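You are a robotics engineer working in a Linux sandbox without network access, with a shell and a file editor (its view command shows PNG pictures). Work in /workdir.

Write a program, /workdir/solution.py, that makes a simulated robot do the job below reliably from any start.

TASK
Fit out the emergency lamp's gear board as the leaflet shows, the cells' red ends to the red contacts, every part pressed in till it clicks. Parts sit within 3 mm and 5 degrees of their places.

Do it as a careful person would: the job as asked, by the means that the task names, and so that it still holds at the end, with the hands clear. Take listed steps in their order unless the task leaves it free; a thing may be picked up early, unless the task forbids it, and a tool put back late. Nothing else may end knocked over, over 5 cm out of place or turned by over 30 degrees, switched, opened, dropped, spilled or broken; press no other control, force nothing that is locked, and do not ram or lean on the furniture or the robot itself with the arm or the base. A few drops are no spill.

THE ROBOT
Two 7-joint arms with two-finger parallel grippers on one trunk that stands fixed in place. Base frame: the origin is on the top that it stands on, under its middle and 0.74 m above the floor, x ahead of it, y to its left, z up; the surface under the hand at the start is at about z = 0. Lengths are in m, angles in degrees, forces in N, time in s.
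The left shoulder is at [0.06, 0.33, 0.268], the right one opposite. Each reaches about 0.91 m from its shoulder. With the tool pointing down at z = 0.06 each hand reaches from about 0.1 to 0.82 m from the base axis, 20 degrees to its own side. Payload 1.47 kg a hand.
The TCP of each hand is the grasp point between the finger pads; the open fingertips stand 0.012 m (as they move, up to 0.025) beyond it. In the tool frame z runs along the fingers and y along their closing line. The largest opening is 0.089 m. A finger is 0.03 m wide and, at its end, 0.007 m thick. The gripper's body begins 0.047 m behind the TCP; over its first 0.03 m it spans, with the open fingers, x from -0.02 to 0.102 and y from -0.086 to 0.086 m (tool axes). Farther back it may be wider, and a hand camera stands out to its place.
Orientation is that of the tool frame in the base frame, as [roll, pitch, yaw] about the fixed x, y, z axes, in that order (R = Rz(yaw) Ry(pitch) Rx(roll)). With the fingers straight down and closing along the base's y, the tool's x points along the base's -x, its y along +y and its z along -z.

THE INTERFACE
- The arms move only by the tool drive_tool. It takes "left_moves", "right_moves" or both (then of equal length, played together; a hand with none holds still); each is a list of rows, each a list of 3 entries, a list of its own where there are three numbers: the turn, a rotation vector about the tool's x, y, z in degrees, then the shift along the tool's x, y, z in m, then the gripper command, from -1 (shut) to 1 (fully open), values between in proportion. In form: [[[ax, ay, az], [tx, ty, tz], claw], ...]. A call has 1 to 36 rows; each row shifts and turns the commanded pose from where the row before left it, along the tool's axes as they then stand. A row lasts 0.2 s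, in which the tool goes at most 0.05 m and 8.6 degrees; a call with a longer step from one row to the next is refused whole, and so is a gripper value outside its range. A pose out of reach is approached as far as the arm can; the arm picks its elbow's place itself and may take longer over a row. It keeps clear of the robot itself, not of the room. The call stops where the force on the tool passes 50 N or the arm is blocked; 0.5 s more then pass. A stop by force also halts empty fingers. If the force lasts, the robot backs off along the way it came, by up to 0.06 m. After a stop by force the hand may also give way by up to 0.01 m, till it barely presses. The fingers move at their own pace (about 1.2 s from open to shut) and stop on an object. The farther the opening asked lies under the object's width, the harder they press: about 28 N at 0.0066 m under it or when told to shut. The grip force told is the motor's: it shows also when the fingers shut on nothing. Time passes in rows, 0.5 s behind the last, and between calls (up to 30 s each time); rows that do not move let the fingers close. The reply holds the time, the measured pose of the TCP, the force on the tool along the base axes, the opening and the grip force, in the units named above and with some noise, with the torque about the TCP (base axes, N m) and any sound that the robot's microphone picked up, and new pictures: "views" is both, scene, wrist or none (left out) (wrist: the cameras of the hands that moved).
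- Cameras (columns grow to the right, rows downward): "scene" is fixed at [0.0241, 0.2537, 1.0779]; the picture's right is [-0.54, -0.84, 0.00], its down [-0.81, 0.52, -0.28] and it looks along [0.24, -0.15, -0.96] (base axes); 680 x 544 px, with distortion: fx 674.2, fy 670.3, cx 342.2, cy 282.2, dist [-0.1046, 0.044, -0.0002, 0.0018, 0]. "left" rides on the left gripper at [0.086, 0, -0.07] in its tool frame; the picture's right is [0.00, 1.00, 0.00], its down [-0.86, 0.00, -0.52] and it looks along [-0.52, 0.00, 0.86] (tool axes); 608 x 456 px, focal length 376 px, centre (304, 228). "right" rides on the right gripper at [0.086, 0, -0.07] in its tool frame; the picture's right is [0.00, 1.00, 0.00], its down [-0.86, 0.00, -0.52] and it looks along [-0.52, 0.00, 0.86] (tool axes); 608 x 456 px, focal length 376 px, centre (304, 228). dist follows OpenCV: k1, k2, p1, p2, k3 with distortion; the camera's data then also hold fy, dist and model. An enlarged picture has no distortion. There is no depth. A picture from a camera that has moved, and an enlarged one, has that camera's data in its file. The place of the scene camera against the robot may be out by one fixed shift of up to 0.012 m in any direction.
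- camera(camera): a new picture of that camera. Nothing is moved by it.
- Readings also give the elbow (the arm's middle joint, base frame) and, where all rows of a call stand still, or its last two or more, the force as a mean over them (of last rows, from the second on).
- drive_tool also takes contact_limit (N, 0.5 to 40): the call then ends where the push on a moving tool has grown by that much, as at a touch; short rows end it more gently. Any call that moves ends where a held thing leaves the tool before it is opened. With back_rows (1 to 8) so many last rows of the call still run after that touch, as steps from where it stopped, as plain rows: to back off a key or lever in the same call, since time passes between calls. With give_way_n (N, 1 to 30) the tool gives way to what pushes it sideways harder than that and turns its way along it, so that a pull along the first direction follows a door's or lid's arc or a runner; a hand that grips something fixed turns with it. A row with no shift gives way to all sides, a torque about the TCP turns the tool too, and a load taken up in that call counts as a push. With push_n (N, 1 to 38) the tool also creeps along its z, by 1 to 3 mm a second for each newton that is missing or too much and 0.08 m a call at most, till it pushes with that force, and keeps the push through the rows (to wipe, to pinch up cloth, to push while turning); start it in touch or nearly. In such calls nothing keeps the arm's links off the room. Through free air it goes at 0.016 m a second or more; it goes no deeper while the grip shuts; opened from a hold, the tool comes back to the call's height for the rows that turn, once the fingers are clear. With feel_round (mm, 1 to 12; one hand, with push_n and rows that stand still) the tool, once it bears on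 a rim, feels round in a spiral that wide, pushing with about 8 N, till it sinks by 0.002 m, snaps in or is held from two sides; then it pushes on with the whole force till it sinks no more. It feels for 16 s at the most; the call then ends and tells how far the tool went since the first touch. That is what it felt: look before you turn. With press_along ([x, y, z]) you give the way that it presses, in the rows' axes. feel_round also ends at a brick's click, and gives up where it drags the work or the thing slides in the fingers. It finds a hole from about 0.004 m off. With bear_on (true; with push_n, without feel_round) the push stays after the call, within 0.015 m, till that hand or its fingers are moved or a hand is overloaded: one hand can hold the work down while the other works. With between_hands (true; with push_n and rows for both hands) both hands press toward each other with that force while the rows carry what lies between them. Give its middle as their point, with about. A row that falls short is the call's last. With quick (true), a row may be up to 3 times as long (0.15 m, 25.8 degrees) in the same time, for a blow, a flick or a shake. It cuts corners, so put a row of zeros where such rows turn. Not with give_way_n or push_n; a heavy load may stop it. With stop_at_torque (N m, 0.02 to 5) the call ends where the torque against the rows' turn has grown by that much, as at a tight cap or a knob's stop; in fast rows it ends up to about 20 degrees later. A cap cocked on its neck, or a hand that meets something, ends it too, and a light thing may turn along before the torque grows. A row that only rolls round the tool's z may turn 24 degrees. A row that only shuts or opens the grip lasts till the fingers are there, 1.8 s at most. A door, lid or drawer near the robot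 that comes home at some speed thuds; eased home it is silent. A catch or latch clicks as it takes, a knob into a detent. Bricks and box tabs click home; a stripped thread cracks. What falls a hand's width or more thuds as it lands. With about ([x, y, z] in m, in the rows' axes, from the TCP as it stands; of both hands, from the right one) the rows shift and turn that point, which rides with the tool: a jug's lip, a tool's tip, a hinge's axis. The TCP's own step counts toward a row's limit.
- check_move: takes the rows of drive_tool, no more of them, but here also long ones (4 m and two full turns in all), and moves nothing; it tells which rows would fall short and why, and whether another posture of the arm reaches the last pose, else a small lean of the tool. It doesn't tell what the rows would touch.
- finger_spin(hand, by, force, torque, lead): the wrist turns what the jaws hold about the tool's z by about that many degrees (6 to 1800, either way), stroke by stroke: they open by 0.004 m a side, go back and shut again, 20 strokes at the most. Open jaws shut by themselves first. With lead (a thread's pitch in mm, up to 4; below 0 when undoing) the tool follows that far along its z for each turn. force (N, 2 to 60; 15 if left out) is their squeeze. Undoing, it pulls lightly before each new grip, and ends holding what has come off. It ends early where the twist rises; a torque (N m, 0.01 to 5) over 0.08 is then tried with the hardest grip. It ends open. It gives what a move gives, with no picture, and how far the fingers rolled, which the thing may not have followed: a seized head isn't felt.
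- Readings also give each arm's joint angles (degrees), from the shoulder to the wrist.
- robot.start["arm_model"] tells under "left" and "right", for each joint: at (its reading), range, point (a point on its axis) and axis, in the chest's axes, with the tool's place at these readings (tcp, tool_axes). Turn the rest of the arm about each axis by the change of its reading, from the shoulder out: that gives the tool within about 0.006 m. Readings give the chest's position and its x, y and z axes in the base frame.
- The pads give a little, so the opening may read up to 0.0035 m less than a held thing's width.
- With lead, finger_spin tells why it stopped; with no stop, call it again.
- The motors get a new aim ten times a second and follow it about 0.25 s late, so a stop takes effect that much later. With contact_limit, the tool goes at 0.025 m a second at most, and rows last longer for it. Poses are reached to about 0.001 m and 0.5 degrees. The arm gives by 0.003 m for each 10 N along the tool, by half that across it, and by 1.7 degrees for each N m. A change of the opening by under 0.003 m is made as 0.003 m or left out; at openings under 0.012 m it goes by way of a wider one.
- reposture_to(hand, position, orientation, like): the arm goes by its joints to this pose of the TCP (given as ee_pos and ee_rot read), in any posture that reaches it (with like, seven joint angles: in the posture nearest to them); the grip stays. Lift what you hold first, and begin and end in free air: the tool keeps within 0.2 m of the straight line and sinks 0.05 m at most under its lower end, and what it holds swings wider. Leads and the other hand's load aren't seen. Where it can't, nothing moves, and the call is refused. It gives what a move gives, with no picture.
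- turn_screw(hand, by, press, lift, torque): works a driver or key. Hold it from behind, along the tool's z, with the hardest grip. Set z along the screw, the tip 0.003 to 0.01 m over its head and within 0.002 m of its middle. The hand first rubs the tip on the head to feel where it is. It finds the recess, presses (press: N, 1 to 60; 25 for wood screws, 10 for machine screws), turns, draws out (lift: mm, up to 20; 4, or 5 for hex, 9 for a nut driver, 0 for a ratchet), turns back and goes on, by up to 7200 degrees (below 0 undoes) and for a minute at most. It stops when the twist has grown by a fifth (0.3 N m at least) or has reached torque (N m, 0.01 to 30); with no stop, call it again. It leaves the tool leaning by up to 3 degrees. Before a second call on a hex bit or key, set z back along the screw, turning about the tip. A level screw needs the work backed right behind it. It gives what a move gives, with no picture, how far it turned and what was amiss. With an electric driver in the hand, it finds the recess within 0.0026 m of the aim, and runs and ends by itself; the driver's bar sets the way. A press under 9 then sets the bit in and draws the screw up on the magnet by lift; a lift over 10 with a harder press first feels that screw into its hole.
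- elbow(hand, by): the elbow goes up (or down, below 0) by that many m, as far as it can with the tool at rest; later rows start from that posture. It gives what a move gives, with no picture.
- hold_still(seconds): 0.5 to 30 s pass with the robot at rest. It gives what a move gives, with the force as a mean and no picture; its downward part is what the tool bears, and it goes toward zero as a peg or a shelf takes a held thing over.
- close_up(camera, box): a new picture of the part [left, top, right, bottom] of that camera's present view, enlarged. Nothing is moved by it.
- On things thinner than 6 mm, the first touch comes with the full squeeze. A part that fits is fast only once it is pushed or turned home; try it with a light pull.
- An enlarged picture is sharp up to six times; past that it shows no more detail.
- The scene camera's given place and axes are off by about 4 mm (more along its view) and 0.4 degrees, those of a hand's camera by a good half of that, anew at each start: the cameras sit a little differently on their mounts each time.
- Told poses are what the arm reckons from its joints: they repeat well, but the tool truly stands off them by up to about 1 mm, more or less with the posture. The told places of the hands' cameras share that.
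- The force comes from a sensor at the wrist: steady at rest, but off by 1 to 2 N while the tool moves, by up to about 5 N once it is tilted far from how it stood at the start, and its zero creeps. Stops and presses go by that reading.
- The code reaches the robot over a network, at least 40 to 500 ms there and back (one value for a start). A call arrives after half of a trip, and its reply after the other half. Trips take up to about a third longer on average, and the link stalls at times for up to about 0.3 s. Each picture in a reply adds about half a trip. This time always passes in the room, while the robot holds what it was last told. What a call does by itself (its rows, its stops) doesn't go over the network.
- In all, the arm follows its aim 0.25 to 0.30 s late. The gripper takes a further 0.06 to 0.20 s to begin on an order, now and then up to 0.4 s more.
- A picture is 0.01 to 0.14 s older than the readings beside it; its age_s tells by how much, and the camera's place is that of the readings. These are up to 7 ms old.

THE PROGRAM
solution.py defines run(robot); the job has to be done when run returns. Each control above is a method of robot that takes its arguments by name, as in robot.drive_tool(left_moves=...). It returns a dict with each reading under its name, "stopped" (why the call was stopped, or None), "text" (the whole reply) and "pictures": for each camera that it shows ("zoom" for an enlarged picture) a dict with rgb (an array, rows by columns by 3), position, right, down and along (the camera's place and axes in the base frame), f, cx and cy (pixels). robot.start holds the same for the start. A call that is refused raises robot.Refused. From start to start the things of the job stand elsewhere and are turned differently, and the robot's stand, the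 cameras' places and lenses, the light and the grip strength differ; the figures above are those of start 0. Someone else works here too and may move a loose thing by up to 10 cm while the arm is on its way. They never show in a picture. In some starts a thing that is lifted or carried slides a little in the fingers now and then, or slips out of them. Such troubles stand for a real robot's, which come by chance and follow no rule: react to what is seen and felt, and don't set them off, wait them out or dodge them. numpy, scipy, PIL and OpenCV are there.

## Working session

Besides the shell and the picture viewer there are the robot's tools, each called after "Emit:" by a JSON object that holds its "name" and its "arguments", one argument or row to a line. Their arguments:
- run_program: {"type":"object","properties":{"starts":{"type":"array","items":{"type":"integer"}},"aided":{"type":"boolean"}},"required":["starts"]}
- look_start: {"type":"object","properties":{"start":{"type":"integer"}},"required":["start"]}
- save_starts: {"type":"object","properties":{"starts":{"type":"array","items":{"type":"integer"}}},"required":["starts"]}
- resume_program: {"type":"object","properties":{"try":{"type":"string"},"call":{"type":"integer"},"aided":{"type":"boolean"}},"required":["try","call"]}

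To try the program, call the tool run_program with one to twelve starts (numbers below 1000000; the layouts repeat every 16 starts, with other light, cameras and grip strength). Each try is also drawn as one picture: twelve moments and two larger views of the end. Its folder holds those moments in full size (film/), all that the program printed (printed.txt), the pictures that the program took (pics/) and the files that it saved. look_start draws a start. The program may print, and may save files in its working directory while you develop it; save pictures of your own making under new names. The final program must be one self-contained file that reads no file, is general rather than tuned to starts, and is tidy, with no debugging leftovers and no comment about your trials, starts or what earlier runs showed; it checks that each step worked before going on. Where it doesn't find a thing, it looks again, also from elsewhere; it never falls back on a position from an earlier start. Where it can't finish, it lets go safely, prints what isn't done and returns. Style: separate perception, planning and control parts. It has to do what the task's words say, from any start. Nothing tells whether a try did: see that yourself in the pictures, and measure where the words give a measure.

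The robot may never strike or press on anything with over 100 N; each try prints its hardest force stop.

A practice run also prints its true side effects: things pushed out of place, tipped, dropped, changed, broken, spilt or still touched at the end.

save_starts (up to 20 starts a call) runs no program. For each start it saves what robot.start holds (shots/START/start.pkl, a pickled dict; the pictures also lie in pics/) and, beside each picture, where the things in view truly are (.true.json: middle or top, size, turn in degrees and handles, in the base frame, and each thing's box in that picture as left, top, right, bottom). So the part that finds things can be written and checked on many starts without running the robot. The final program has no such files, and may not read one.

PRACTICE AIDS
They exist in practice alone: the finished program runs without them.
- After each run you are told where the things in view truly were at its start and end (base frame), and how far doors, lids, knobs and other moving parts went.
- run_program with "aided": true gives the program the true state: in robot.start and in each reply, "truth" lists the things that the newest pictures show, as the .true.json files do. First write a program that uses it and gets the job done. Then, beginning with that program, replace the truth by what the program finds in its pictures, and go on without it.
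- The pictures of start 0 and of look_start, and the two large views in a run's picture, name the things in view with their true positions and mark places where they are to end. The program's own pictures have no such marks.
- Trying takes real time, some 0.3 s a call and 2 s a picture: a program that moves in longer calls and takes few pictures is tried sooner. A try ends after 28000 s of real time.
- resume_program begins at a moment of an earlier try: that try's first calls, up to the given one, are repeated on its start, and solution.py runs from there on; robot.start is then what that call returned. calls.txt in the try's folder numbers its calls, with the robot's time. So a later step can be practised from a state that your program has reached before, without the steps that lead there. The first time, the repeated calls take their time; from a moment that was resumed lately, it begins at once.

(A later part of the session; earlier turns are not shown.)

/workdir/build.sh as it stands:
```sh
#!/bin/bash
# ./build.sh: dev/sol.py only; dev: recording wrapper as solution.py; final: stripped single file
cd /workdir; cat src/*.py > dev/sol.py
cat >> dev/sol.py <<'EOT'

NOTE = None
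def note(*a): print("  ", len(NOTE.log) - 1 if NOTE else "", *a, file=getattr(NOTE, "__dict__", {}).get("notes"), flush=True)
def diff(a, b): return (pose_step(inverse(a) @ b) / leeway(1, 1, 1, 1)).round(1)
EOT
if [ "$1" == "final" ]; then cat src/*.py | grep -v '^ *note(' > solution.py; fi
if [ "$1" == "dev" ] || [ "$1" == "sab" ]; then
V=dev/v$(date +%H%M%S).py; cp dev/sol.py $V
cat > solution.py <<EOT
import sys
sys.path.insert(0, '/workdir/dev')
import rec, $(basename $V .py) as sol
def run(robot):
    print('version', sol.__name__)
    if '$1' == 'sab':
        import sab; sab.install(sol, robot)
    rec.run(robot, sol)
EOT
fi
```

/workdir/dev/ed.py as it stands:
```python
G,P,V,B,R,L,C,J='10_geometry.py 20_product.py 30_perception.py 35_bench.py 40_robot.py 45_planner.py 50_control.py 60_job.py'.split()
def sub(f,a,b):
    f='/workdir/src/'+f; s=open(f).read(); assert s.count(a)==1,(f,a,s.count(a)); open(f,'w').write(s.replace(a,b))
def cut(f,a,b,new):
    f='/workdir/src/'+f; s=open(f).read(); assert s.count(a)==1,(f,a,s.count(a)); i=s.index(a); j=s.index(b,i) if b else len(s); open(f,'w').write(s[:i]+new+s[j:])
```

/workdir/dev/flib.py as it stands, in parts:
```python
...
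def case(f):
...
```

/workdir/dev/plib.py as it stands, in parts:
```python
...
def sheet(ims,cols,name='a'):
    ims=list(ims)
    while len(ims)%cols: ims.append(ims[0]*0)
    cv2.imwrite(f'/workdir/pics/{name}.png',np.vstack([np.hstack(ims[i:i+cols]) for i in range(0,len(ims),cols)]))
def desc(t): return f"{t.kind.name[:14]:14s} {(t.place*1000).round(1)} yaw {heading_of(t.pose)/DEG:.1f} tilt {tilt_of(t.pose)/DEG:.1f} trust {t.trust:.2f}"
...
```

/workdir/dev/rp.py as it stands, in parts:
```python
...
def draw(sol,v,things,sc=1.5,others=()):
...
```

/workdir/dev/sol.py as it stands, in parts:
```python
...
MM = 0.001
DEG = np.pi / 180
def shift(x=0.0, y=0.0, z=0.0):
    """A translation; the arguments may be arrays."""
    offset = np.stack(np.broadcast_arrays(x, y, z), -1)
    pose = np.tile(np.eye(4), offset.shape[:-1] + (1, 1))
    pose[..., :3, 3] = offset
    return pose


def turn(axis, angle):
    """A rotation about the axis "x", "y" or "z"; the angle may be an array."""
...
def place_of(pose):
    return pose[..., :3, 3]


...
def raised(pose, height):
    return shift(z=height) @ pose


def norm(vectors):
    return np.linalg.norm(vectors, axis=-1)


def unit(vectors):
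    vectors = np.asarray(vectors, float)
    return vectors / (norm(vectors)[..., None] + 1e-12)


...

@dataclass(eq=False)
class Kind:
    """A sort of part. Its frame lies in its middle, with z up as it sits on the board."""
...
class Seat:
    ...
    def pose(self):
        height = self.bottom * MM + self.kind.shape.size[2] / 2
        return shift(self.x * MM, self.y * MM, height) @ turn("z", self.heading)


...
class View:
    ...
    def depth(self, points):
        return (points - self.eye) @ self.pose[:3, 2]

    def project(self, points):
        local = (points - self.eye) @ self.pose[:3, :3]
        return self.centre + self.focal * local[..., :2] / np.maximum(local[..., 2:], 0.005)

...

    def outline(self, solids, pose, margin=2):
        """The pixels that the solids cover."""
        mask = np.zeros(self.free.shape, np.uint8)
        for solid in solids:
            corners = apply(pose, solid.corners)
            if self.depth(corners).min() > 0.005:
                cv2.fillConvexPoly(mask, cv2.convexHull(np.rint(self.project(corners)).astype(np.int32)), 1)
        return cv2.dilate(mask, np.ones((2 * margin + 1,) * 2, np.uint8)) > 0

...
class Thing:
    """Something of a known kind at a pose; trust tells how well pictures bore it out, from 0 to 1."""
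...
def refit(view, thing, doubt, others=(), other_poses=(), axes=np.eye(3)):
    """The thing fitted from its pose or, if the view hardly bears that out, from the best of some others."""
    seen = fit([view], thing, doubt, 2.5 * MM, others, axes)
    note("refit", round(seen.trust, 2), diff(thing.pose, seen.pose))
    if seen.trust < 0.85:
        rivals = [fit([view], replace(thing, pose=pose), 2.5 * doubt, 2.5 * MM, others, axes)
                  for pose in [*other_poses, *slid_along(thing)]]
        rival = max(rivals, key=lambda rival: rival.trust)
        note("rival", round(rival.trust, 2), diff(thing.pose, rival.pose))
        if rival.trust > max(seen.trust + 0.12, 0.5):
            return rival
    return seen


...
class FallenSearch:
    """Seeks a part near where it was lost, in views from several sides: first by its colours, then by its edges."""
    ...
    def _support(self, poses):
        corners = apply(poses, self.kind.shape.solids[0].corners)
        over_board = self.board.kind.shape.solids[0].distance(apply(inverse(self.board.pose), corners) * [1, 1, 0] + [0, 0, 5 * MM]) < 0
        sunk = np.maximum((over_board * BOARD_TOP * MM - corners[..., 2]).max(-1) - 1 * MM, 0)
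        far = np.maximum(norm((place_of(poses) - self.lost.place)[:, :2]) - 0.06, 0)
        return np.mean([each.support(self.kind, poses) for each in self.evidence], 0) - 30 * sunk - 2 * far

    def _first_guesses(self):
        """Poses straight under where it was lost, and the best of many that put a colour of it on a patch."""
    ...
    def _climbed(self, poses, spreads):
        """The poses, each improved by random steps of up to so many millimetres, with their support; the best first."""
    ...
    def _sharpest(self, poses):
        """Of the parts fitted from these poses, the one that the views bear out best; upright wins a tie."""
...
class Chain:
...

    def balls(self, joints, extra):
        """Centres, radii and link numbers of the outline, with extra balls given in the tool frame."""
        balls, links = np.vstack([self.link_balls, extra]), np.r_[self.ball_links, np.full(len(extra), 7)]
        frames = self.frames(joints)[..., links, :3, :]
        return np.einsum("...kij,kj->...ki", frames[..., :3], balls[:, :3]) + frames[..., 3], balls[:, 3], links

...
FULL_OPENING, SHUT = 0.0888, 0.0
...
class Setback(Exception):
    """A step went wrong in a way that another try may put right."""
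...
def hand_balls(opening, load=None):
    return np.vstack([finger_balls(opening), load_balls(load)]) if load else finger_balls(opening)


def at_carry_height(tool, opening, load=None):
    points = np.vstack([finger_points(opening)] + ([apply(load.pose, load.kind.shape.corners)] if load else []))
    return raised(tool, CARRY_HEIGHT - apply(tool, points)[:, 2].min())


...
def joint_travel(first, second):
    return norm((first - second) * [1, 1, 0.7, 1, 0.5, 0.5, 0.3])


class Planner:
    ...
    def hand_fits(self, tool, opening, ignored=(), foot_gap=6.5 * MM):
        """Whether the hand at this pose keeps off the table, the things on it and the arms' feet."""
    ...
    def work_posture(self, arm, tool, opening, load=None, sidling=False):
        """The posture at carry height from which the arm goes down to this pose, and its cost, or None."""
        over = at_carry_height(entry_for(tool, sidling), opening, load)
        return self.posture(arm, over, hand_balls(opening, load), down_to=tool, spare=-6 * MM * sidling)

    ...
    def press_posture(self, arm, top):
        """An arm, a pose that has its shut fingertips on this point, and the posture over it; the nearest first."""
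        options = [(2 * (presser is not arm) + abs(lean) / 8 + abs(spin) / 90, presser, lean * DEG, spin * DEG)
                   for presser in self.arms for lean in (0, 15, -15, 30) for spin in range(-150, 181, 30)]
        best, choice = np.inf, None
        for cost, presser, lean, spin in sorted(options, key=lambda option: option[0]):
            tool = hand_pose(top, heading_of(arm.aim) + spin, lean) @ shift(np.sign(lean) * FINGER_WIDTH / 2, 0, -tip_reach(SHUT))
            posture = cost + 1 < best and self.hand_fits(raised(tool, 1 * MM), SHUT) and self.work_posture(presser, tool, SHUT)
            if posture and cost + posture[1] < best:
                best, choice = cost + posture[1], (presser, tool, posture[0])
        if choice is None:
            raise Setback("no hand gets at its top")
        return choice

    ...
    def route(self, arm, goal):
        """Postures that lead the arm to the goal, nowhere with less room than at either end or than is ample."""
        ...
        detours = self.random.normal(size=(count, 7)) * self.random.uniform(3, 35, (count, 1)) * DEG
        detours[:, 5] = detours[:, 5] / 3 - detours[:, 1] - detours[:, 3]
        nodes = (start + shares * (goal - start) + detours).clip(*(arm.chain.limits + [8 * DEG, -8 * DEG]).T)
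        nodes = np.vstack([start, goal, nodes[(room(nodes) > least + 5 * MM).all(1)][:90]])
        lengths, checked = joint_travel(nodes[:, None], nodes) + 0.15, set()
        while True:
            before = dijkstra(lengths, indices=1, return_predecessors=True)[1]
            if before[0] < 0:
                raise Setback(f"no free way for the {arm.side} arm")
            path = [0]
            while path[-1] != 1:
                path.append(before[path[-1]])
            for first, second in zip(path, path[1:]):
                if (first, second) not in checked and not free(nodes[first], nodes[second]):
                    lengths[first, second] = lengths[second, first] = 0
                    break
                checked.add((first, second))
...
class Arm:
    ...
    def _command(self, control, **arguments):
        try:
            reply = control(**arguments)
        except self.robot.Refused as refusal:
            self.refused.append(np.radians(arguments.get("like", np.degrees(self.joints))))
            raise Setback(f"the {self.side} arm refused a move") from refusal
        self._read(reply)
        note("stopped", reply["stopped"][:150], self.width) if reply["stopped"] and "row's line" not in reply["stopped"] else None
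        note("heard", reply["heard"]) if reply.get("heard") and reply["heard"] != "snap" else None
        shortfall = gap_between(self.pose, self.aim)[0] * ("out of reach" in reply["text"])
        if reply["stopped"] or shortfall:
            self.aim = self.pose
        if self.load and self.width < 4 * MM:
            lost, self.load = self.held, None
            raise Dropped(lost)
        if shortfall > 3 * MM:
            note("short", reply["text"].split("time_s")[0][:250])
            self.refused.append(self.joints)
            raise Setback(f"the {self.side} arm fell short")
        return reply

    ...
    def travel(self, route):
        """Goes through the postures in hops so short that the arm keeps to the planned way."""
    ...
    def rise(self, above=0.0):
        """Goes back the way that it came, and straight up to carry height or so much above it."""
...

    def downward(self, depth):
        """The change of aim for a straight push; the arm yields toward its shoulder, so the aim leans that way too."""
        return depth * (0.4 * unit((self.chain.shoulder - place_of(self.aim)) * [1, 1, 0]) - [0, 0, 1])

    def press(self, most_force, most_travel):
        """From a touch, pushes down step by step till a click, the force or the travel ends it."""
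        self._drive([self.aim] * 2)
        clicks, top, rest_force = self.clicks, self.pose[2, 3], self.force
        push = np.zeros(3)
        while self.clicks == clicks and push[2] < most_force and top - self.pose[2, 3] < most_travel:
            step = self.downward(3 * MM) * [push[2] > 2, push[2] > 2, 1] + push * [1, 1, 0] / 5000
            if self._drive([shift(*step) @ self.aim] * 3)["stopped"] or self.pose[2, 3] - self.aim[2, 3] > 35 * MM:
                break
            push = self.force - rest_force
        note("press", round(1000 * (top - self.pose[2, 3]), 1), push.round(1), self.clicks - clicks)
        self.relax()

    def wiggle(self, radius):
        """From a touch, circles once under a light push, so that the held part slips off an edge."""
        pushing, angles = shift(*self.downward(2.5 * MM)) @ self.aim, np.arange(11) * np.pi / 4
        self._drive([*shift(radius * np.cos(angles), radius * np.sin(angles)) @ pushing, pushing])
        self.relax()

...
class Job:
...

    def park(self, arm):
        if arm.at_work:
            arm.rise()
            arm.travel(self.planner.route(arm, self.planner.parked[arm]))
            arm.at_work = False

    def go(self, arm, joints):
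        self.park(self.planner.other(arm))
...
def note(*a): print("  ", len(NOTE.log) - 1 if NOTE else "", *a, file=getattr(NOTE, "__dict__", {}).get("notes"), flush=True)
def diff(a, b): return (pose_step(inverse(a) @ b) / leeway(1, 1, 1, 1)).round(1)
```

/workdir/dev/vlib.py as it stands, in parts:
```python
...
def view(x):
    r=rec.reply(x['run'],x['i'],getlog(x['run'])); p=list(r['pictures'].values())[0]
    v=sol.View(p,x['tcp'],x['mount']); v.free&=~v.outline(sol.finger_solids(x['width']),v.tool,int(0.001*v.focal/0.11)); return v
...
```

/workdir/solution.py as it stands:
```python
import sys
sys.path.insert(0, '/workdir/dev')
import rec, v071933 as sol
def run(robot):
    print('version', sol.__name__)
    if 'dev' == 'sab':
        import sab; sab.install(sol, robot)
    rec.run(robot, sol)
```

```bash
cd /workdir/dev && cat > _e.py <<'E'
from ed import *
# 1. rivals must look different
sub(V,'''    def outline(self, solids, pose, margin=2):''','''    def gap_shown(self, first, second):
        """How far apart two poses of a thing look, in metres across the line of sight."""
        return norm(self.project(first.corners) - self.project(second.corners)).mean() * self.depth(first.place) / self.focal

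    def outline(self, solids, pose, margin=2):''')
sub(V,'''        if rival.trust > max(seen.trust + 0.12, 0.5):
''','''        if rival.trust > max(seen.trust + (0.12 if view.gap_shown(seen, rival) > 1.3 * MM else 0.3), 0.5):
''')
sub(V,'''note("rival", round(rival.trust, 2), diff(thing.pose, rival.pose))''','''note("rival", round(rival.trust, 2), diff(thing.pose, rival.pose), round(view.gap_shown(seen, rival) / MM, 1))''')
# 2. the push must be within reach
cut(C,'''    def downward(self, depth):''','''    def press(self''','')
sub(C,"step = self.downward(3 * MM) *","step = self.chain.downward(self.aim, 3 * MM) *")
sub(C,"shift(*self.downward(2.5 * MM)) @ self.aim","shift(*self.chain.downward(self.aim, 2.5 * MM)) @ self.aim")
sub(R,'''    def balls(self, joints, extra):''','''    def downward(self, tool, depth):
        """The change of aim for a straight push; the arm yields toward its shoulder, so the aim leans that way too."""
        return depth * (0.4 * unit((self.shoulder - place_of(tool)) * [1, 1, 0]) - [0, 0, 1])

    def balls(self, joints, extra):''')
sub(L,'''            posture = cost + 1 < best and self.hand_fits(raised(tool, 1 * MM), SHUT) and self.work_posture(presser, tool, SHUT)
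''','''            pushing = shift(*presser.chain.downward(tool, 14 * MM)) @ tool
            posture = (cost + 1 < best and self.hand_fits(raised(tool, 1 * MM), SHUT)
                       and self.posture(presser, at_carry_height(tool, SHUT), hand_balls(SHUT), down_to=pushing))
''')
# 3. another route
sub(L,'''@dataclass(eq=False)
class Grasp:''','''class NoWay(Setback):
    """No route was found, or the arm would not take it."""


@dataclass(eq=False)
class Grasp:''')
sub(L,'raise Setback(f"no free way for the','raise NoWay(f"no free way for the')
sub(C,'raise Setback(f"the {self.side} arm refused a move")','raise NoWay(f"the {self.side} arm refused a move")')
sub(J,'''    def park(self, arm):
        if arm.at_work:
            arm.rise()
            arm.travel(self.planner.route(arm, self.planner.parked[arm]))
            arm.at_work = False
''','''    def travel(self, arm, joints):
        """Lifts the hand clear and takes the arm to a posture, by another route if one fails."""
        arm.rise()
        for routes_left in (2, 1, 0):
            try:
                if joint_travel(arm.joints, joints) > 0.5 * DEG:
                    arm.travel(self.planner.route(arm, joints))
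                return
            except NoWay:
                note("no way")
                if not routes_left:
                    raise

    def park(self, arm):
        if arm.at_work:
            self.travel(arm, self.planner.parked[arm])
            arm.at_work = False
''')
sub(J,'''        arm.rise()
        if joint_travel(arm.joints, joints) > 0.5 * DEG:
            arm.travel(self.planner.route(arm, joints))

''','''        self.travel(arm, joints)

''')
E
python _e.py && cd .. && ./build.sh && cd dev && cat t21.py flib.py mkcase.py; ls ../data | tr '\n' ' '; ls ../runs/027_start18/ ../runs/032_*/fall*
```

```text
from flib import *
sol.note=lambda *a: print('     ',*a,end=' ')
ims=[]; show='-s' in sys.argv
for f in sorted(sum([glob.glob('/workdir/data/fall_'+a+'*') for a in sys.argv[1:] if a!='-s'],[])):
    d=case(f); t0=time.time(); r=FallenSearch(d['views'],d['lost'],d['others']).best(); T=d['true']
    e=(r.place-T['centre'])*1000 if r and T else np.zeros(3)
    print(f[19:-4],d['kind'].name[:8],'true',T and ((np.array(T['centre'])*1000).round(),T['yaw'],T['tilt']),'got',r and (e.round(1),round(heading_of(r.pose)/DEG),round(tilt_of(r.pose)/DEG)),round(time.time()-t0,1),'BAD' if not r or norm(e)>2.5 or d['kind'] is not CELL and abs(tilt_of(r.pose)/DEG-T['tilt'])>6 else '')
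    if show:
        for v in d['views']:
            c=np.clip(v.project(np.array(T['centre']) if T else d['lost'].place).astype(int),90,[518,366])
            ims.append(rp.draw(sol,v,[r] if r else [],1.5,d['others'])[int(c[1]*1.5)-135:int(c[1]*1.5)+135,int(c[0]*1.5)-135:int(c[0]*1.5)+135])
if show: sheet(ims,6)
from plib import *
import glob,rp,sol
KINDS={s.kind.name:s.kind for s in SEATS}
TRUE={v.name:k for k,v in NAMES.items()}
def case(f):
    d=pickle.load(open(f,'rb')); vs=[]
    for x in d['views']:
        v=View.__new__(View); v.__dict__.update(x); v.image=v.image.astype(np.float32); v.masks=colour_masks(v.image); vs.append(v)
    d['views']=vs; d['kind']=KINDS[d['kind']]; d['lost']=Thing(d['kind'],d['lost'])
    d['others']=[Thing(KINDS.get(n) or board_after(d['steps']),p,t) for n,p,t in d['others']]
    T=[t for t in d['truth'] if t['name']==TRUE[d['kind'].name]]
    board=d['others'][0]
    T=[t for t in T if not any(s.kind is d['kind'] and norm(apply(board.pose,place_of(s.pose))-t['centre'])<0.004 for s in SEATS[:d['steps']])]
    d['true']=min(T,key=lambda t:norm((t['centre']-d['lost'].place)[:2]),default=None)
    return d
"""cases for locate_fallen straight from a run's log"""
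from plib import *
import rec,re
for n in sys.argv[1:]:
    log=rec.getlog(n); mounts={}; steps=0
    class R: start=rec.reply(n,0,log)
    job=Job(R)
    side=lambda c: log[c][1].get('hand') or ('left' if 'left_moves' in log[c][1] else 'right')
    for line in open(rec.folder(n)+'/printed.txt'):
        w=line.split()
        if 'is home' in line: steps+=1
        if len(w)>1 and w[1]=='mount': mounts[side(int(w[0]))]=CAMERA_MOUNT@step_pose(np.array(re.findall(r'-?\d+\.\d*',line),float)*leeway(1,1,1,1))
        if len(w)>1 and w[1]=='found' and int(w[0])<700:
            c=int(w[0]); arm=job.arms[SIDES.index(side(c))]; arm.mount=mounts[arm.side]; arm.calibrated=True
            idx=[i for i in range(c-12,c+1) if isinstance(log[i][2],dict) and arm.side in log[i][2]['pictures']][-3:]
            vs=[]; [arm.balance.take_in(rec.reply(n,i,log)["pictures"][arm.side]["rgb"]) for i in idx]
            for i in idx:
                r=rec.reply(n,i,log); [a._read(r) for a in job.arms]; v=arm._view(r['pictures'][arm.side]); v.block_where(lambda e,p: behind_balls(job.planner.robot_balls(arm),e,p)); vs.append(v)
            T=r['truth']; allT={}
            for e in log[:c+1]:
                if isinstance(e[2],dict):
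                    for t in e[2].get('truth') or []:
                        if t['name']=='gear board': tb=t
            board=replace(true_things([tb])[0],kind=board_after(steps))
            for v in vs:
                if v.share_shown(board)>0.2: board=fit([v],board,leeway(2,.3,.2,1),3*MM)
            kind=SEATS[steps].kind; place=np.array(re.findall(r'-?\d+\.\d*',line)[:3],float)*MM
            others=[board]+[t for t in true_things(T) if not t.kind.is_board and t.kind is not kind and board.distance(t.place)>0.02]
            pack=lambda t:(t.kind.name,t.pose,t.trust); out=[]
            for v in vs:
                d=dict(v.__dict__); d['image']=d['image'].astype(np.float16); del d['masks']; out.append(d)
            pickle.dump(dict(views=out,kind=kind.name,steps=steps,lost=shift(*place),others=[pack(t) for t in others],truth=T,run=n),open(f'/workdir/data/fall_{n}_{c:04d}.pkl','wb'))
board4.pkl boardfit.pkl case27.pkl edge.pkl fall_26.0_0050.pkl fall_26.0_0071.pkl fall_26.0_0157.pkl fall_26.0_0181.pkl fall_26.0_0203.pkl fall_26.0_0224.pkl fall_26.0_0293.pkl fall_26.10_0040.pkl fall_26.10_0111.pkl fall_26.11_0039.pkl fall_26.13_0038.pkl fall_26.13_0109.pkl fall_26.13_0212.pkl fall_26.13_0283.pkl fall_26.13_0348.pkl fall_26.1_0036.pkl fall_26.6_0039.pkl fall_26.6_0134.pkl fall_26.6_0154.pkl fall_26.6_0176.pkl fall_26.6_0194.pkl fall_26.6_0213.pkl fall_26.6_0287.pkl fall_26.6_0321.pkl fall_26.6_0377.pkl fall_26.6_0397.pkl fall_26.6_0416.pkl fall_26.6_0574.pkl fall_26.6_0595.pkl fall_26.6_0655.pkl fall_26.8_0159.pkl fall_26.8_0218.pkl fall_26.8_0278.pkl fingers.pkl fits_21.pkl fits_22.1.pkl fits_22.6.pkl guard.pkl he14.pkl old parts4.pkl phys14.pkl tray6.pkl trunk.pkl views_21.pkl views_22.1.pkl views_22.6.pkl ../runs/032_start15/fall_0114.pkl
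../runs/032_start15/fall_0318.pkl
../runs/032_start21/fall_0038.pkl
../runs/032_start21/fall_0059.pkl
../runs/032_start21/fall_0571.pkl
../runs/032_start29/fall_0035.pkl

../runs/027_start18/:
calls.txt
fall_0532.pkl
film
film.png
notes.txt
pics
printed.txt
rec.pkl
solution.py
```

```bash
cd /workdir/dev && cat sab.py; cp ../runs/027_start18/fall_0532.pkl ../data/fall_27.18_0532.pkl; for f in ../runs/032_*/fall*; do s=$(echo $f | sed 's/.*start\([0-9]*\).*/\1/'); cp $f ../data/fall_32.${s}_$(basename $f | cut -c6-); done; python t21.py 27 32 -s
```

```text
"""dev only: lets parts fall at random places, to practise finding and fetching them again"""
import numpy as np, rec
def install(sol, robot, p=0.75, most=1):
    rnd=np.random.default_rng(int(abs(robot.start['left_ee_pos'][0])*1e4+abs(robot.start['right_ee_pos'][1])*1e7)); count={}
    def drop(arm, way):
        pose=arm.held; w=arm.width
        arm.load=None; arm.opening=w+0.006
        arm._drive([sol.shift(*way*(k+1))@arm.aim for k in range(3)])
        arm.rise(); arm.set_opening(0.0)
        sol.note("SAB dropped", pose.kind.name, (pose.place*1000).round())
        raise sol.Dropped(pose)
    def due(job,share):
        k=job.bench.steps_done
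        if count.get(k,0)<most and rnd.random()<p*share: count[k]=count.get(k,0)+1; return True
    def way(): a=rnd.uniform(0,6.28); return np.array([np.cos(a),np.sin(a),0])*rnd.uniform(0,0.02)
    put_in, pick_up = sol.Job.put_in, sol.Job.pick_up
    def new_pick(job, transfer):
        pick_up(job, transfer)
        if due(job,0.3):
            arm=transfer.arm; arm.move(sol.shift(*way()*2)@arm.aim); drop(arm, way())
    def new_put(job, arm, seat):
        if due(job,1):
            if rnd.random()<0.35:
                job.hold_over(arm, seat); arm.move(sol.raised(job.tool_at_seat(arm, seat), rnd.uniform(seat.kind.lead_in+0.006,0.055)), stride=0.005, contact=4); drop(arm, way()*0)
            inward=sol.unit((job.bench.board.place-arm.held.place)*[1,1,0])
            arm.move(sol.shift(*(way()*1.5+inward*rnd.uniform(0,0.03)))@arm.aim); drop(arm, way())
        put_in(job, arm, seat)
    sol.Job.put_in, sol.Job.pick_up = new_put, new_pick
      fallen 0.84 0.22 0.63 27.18_0532 narrow t true (array([169., 183.,  22.]), -45.0, 0) got None 4.8 BAD
      fallen 1.07 1.0 1.07 32.15_0114 cell true (array([427., 190.,   9.]), -124.0, 4) got (array([ 0.4, -0.6,  0.1]), -124, 28) 2.8 
      fallen 0.58 0.99 0.57 32.15_0318 relay true (array([295., 212.,  27.]), 7.0, 0) got (array([0.2, 0. , 0.3]), -174, 0) 5.3 
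      fallen 1.01 0.97 0.99 32.21_0038 cell true (array([ 217., -131.,   31.]), 81.0, 14) got (array([-0.4, -0.2,  0.3]), 81, 12) 3.5 
      fallen 1.08 0.99 1.07 32.21_0059 cell true (array([407., -94.,   9.]), 137.0, 134) got (array([ 0.6, -0.1,  0.1]), 137, 21) 3.3 
      fallen 0.63 0.92 0.59 32.21_0571 narrow t true (array([400., -28.,  11.]), 82.0, 0) got (array([-0.6,  0.4,  0.6]), 82, 1) 4.7 
      fallen -0.09 0.18 -0.13 32.29_0035 cell true (array([517., 421.,   9.]), 124.0, 82) got None 1.8 BAD
```

View /workdir/pics/a.png

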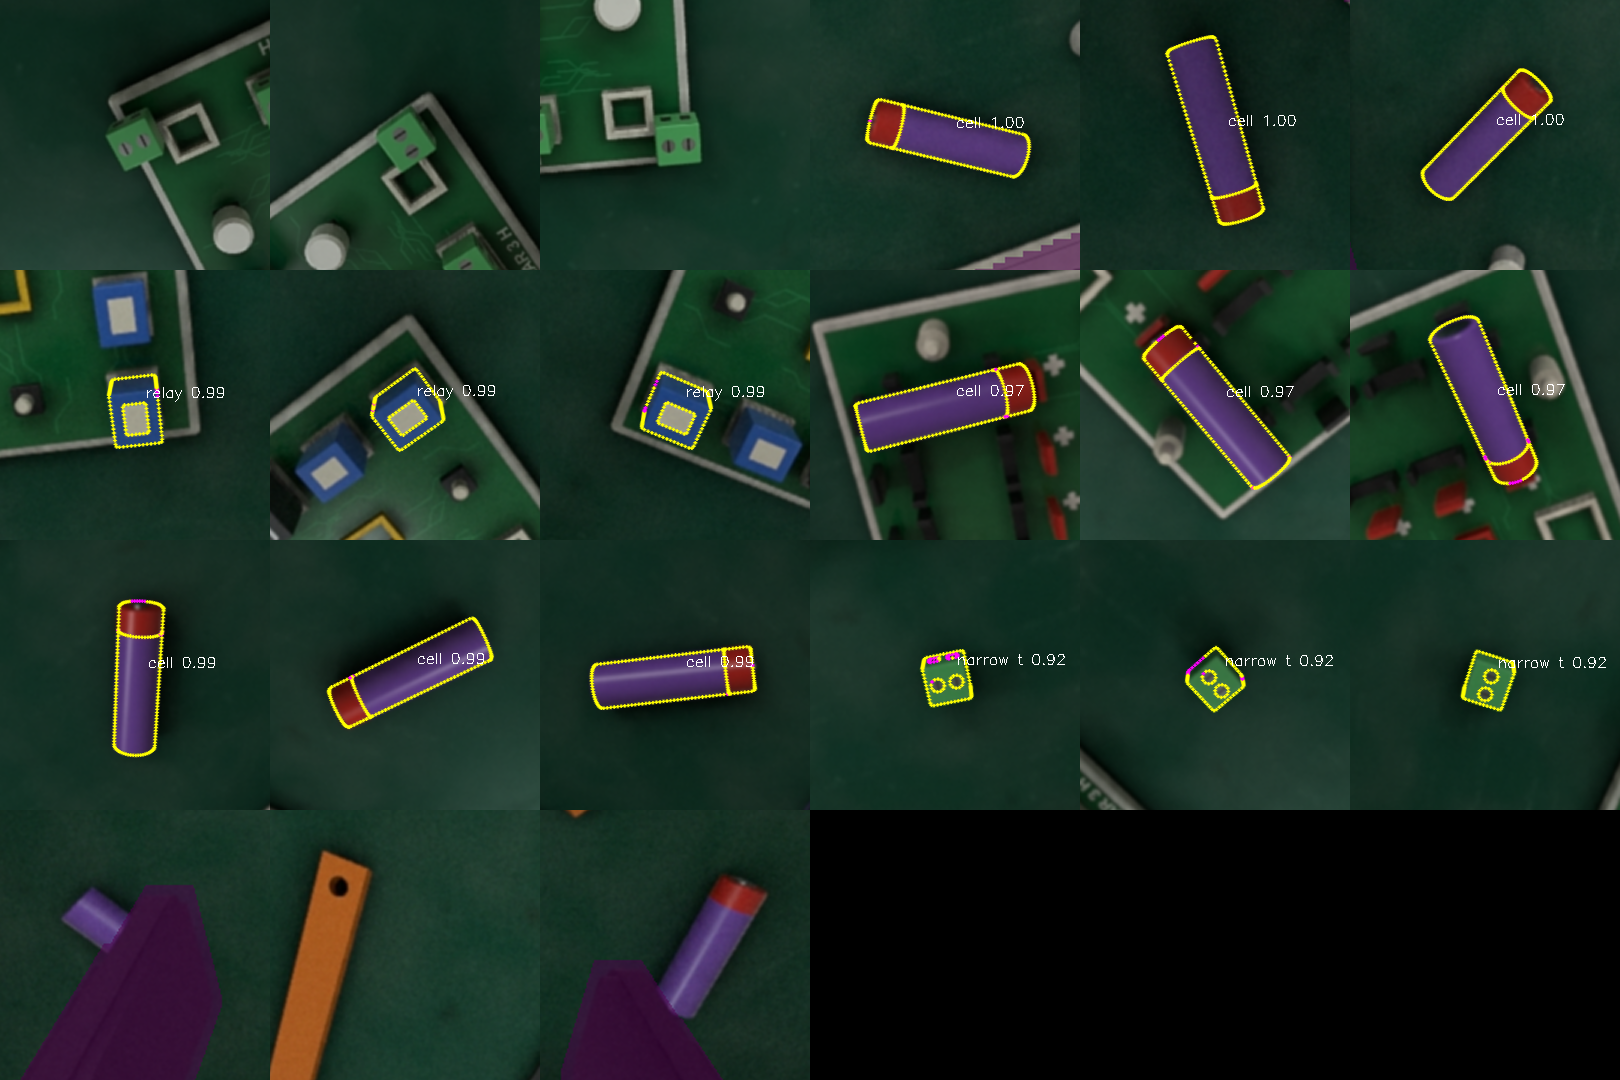

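```bash
cd /workdir/dev && cat t22.py; python t22.py 27.18_0532
```

```text
from flib import *
sol.note=lambda *a: None
ims=[]
for f in sorted(sum([glob.glob('/workdir/data/fall_'+a+'*') for a in sys.argv[1:]],[])):
    d=case(f); S=FallenSearch(d['views'],d['lost'],d['others']); T=d['true']
    for e in S.evidence:
        v=e.view; c=np.clip(v.project(np.array(T['centre'])).astype(int),90,[518,366]); crop=lambda im: cv2.resize(im[c[1]-90:c[1]+90,c[0]-90:c[0]+90],None,fx=1,fy=1,interpolation=cv2.INTER_NEAREST)
        ims.append(crop(v.image[:,:,::-1].clip(0,255).astype(np.uint8)))
        for k,vo in list(e.votes.items())[:2]: ims.append(crop(np.repeat(((vo+1)*127).astype(np.uint8)[...,None],3,2)))
sheet(ims,9)
```

```bash
cd /workdir/dev && cat > t26.py <<'E'
from flib import *
sol.note=lambda *a: None
f=glob.glob('/workdir/data/fall_'+sys.argv[1]+'*')[0]
d=case(f); S=FallenSearch(d['views'],d['lost'],d['others']); T=d['true']; print(T['centre'],T['yaw'],T['tilt'],d['lost'].place)
ims=[]
g=S._first_guesses(); rough,sc=S._climbed(g,[5]*3); rough,sc=S._climbed(rough[:8],[4,3,3,2,2])
for p,s in zip(rough,sc): print(desc(Thing(S.kind,p)),round(s,2))
poses,scores=S._climbed(np.r_[rough[0]@QUARTER_TURNS,rough[1:3]],[3,3,2,2,1])
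for p,s in list(zip(poses,scores))[:14]:
    t=S._sharpest([p]); print(desc(Thing(S.kind,p)),round(s,2),'->',desc(t))
if T['tilt']<5:
    t=S._sharpest([shift(*T['centre'])@turn('z',T['yaw']*DEG)]); print('true',desc(t),S._support(t.pose[None]))
for e in S.evidence:
    v=e.view
    ims.append(rp.draw(sol,v,[Thing(S.kind,rough[0])],0.7,d['others']))
    for k,vo in list(e.votes.items())[:3]: ims.append(cv2.resize(np.repeat(((vo+1)*127).astype(np.uint8)[...,None],3,2),None,fx=0.7,fy=0.7))
print(list(e.votes)); sheet(ims,1+min(3,len(e.votes)))
E
python t26.py 27.18_0532
```

```text
[0.169, 0.183, 0.022] -45.0 0 [0.1756 0.1637 0.0222]
narrow termina [158.7 121.9  19.8] yaw -172.8 tilt 91.8 trust 0.00 0.8
narrow termina [161.1 121.3  23.5] yaw -7.9 tilt 112.5 trust 0.00 0.78
narrow termina [160.3 120.5  22.4] yaw 60.7 tilt 77.7 trust 0.00 0.75
narrow termina [173.6 152.9  55.1] yaw 83.6 tilt 114.8 trust 0.00 0.51
narrow termina [171.6 151.7  49.9] yaw 119.6 tilt 104.0 trust 0.00 0.49
narrow termina [173.3 141.9  26.5] yaw -22.8 tilt 119.4 trust 0.00 0.49
narrow termina [176.2 143.3  38.3] yaw -170.9 tilt 171.8 trust 0.00 0.48
narrow termina [175.  149.7  35.7] yaw -171.7 tilt 109.5 trust 0.00 0.45
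narrow termina [158.9 121.9  19.3] yaw 151.8 tilt 89.0 trust 0.00 0.84 -> narrow termina [155.4 121.9  18.9] yaw 134.6 tilt 89.7 trust 0.09
narrow termina [158.8 121.8  19.8] yaw 179.0 tilt 92.3 trust 0.00 0.82 -> narrow termina [156.  121.6  19.3] yaw -150.7 tilt 94.3 trust 0.12
narrow termina [161.2 121.8  22.8] yaw 12.0 tilt 117.3 trust 0.00 0.81 -> narrow termina [160.6 122.9  26.9] yaw 3.1 tilt 115.4 trust 0.22
narrow termina [159.5 121.2  20.7] yaw 102.8 tilt 86.4 trust 0.00 0.8 -> narrow termina [156.1 122.4  21.1] yaw 113.2 tilt 86.7 trust 0.05
narrow termina [159.6 120.8  20.4] yaw -42.5 tilt 90.0 trust 0.00 0.77 -> narrow termina [157.3 123.   19.1] yaw -63.3 tilt 92.0 trust 0.09
narrow termina [159.9 122.1  20.4] yaw 50.8 tilt 97.7 trust 0.00 0.74 -> narrow termina [158.7 123.5  20.3] yaw 62.8 tilt 96.8 trust 0.13
narrow termina [159.9 120.5  24.4] yaw -126.2 tilt 163.4 trust 0.00 0.72 -> narrow termina [158.6 120.9  28.5] yaw -132.7 tilt 165.1 trust 0.18
narrow termina [160.6 123.2  20. ] yaw 33.5 tilt 44.6 trust 0.00 0.7 -> narrow termina [160.6 124.1  20. ] yaw 30.3 tilt 43.8 trust 0.07
narrow termina [159.6 122.3  22.6] yaw 120.3 tilt 97.9 trust 0.00 0.7 -> narrow termina [158.5 122.   22.9] yaw 112.0 tilt 97.4 trust 0.06
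narrow termina [159.4 119.8  21.9] yaw 47.5 tilt 175.1 trust 0.00 0.69 -> narrow termina [158.4 121.5  23.8] yaw 48.2 tilt 165.9 trust 0.11
narrow termina [158.  122.3  21. ] yaw -66.3 tilt 79.1 trust 0.00 0.69 -> narrow termina [157.5 122.2  22. ] yaw -55.8 tilt 72.2 trust 0.11
narrow termina [158.7 121.   20.3] yaw 155.9 tilt 80.2 trust 0.00 0.69 -> narrow termina [159.5 121.5  20.8] yaw 142.8 tilt 71.4 trust 0.18
narrow termina [159.5 119.8  19.4] yaw 31.3 tilt 90.9 trust 0.00 0.69 -> narrow termina [160.5 122.3  18.3] yaw 10.8 tilt 94.9 trust 0.11
narrow termina [158.9 119.9  20.1] yaw -121.1 tilt 49.1 trust 0.00 0.68 -> narrow termina [156.3 120.3  19.3] yaw -118.5 tilt 49.2 trust 0.10
true narrow termina [169.  183.1  22.3] yaw -44.6 tilt 0.8 trust 0.99 [0.6186]
[np.str_('black'), np.str_('grey'), np.str_('mint')]
```

View /workdir/pics/a.png

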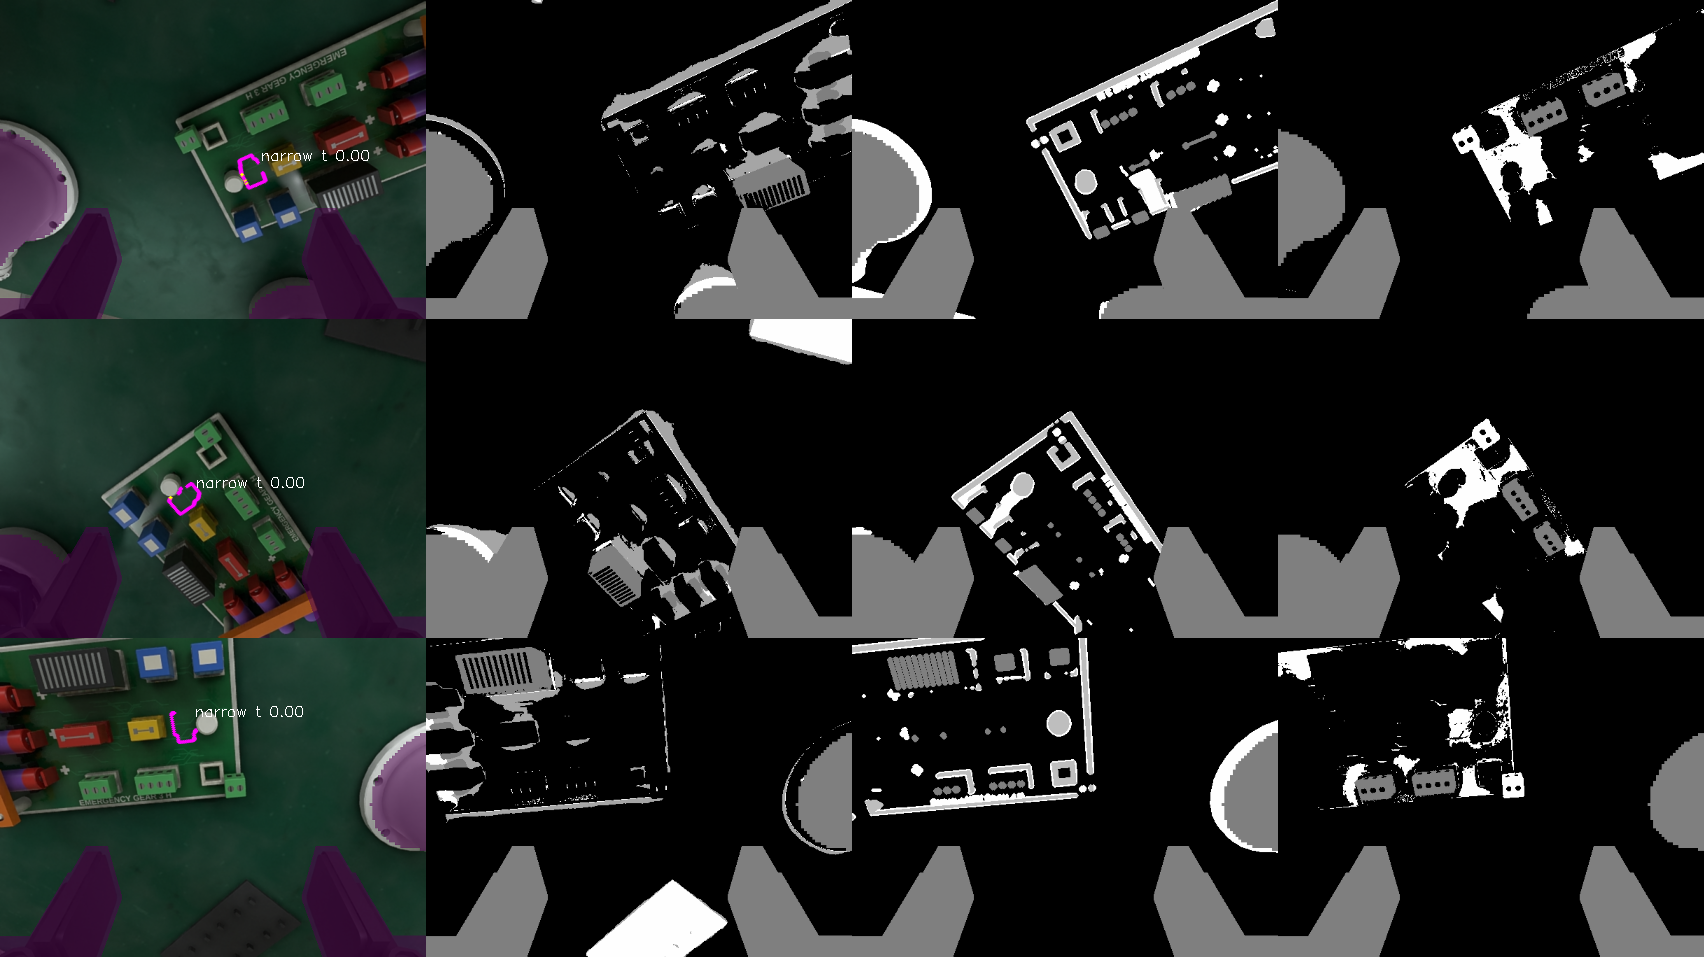

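```bash
cd /workdir && ./build.sh sab && echo 'sol.SEATS[:] = sol.SEATS[9:]+sol.SEATS[5:9]+sol.SEATS[4:5]' >> solution.py && cat solution.py
```

```text
import sys
sys.path.insert(0, '/workdir/dev')
import rec, v075202 as sol
def run(robot):
    print('version', sol.__name__)
    if 'sab' == 'sab':
        import sab; sab.install(sol, robot)
    rec.run(robot, sol)
sol.SEATS[:] = sol.SEATS[9:]+sol.SEATS[5:9]+sol.SEATS[4:5]
```

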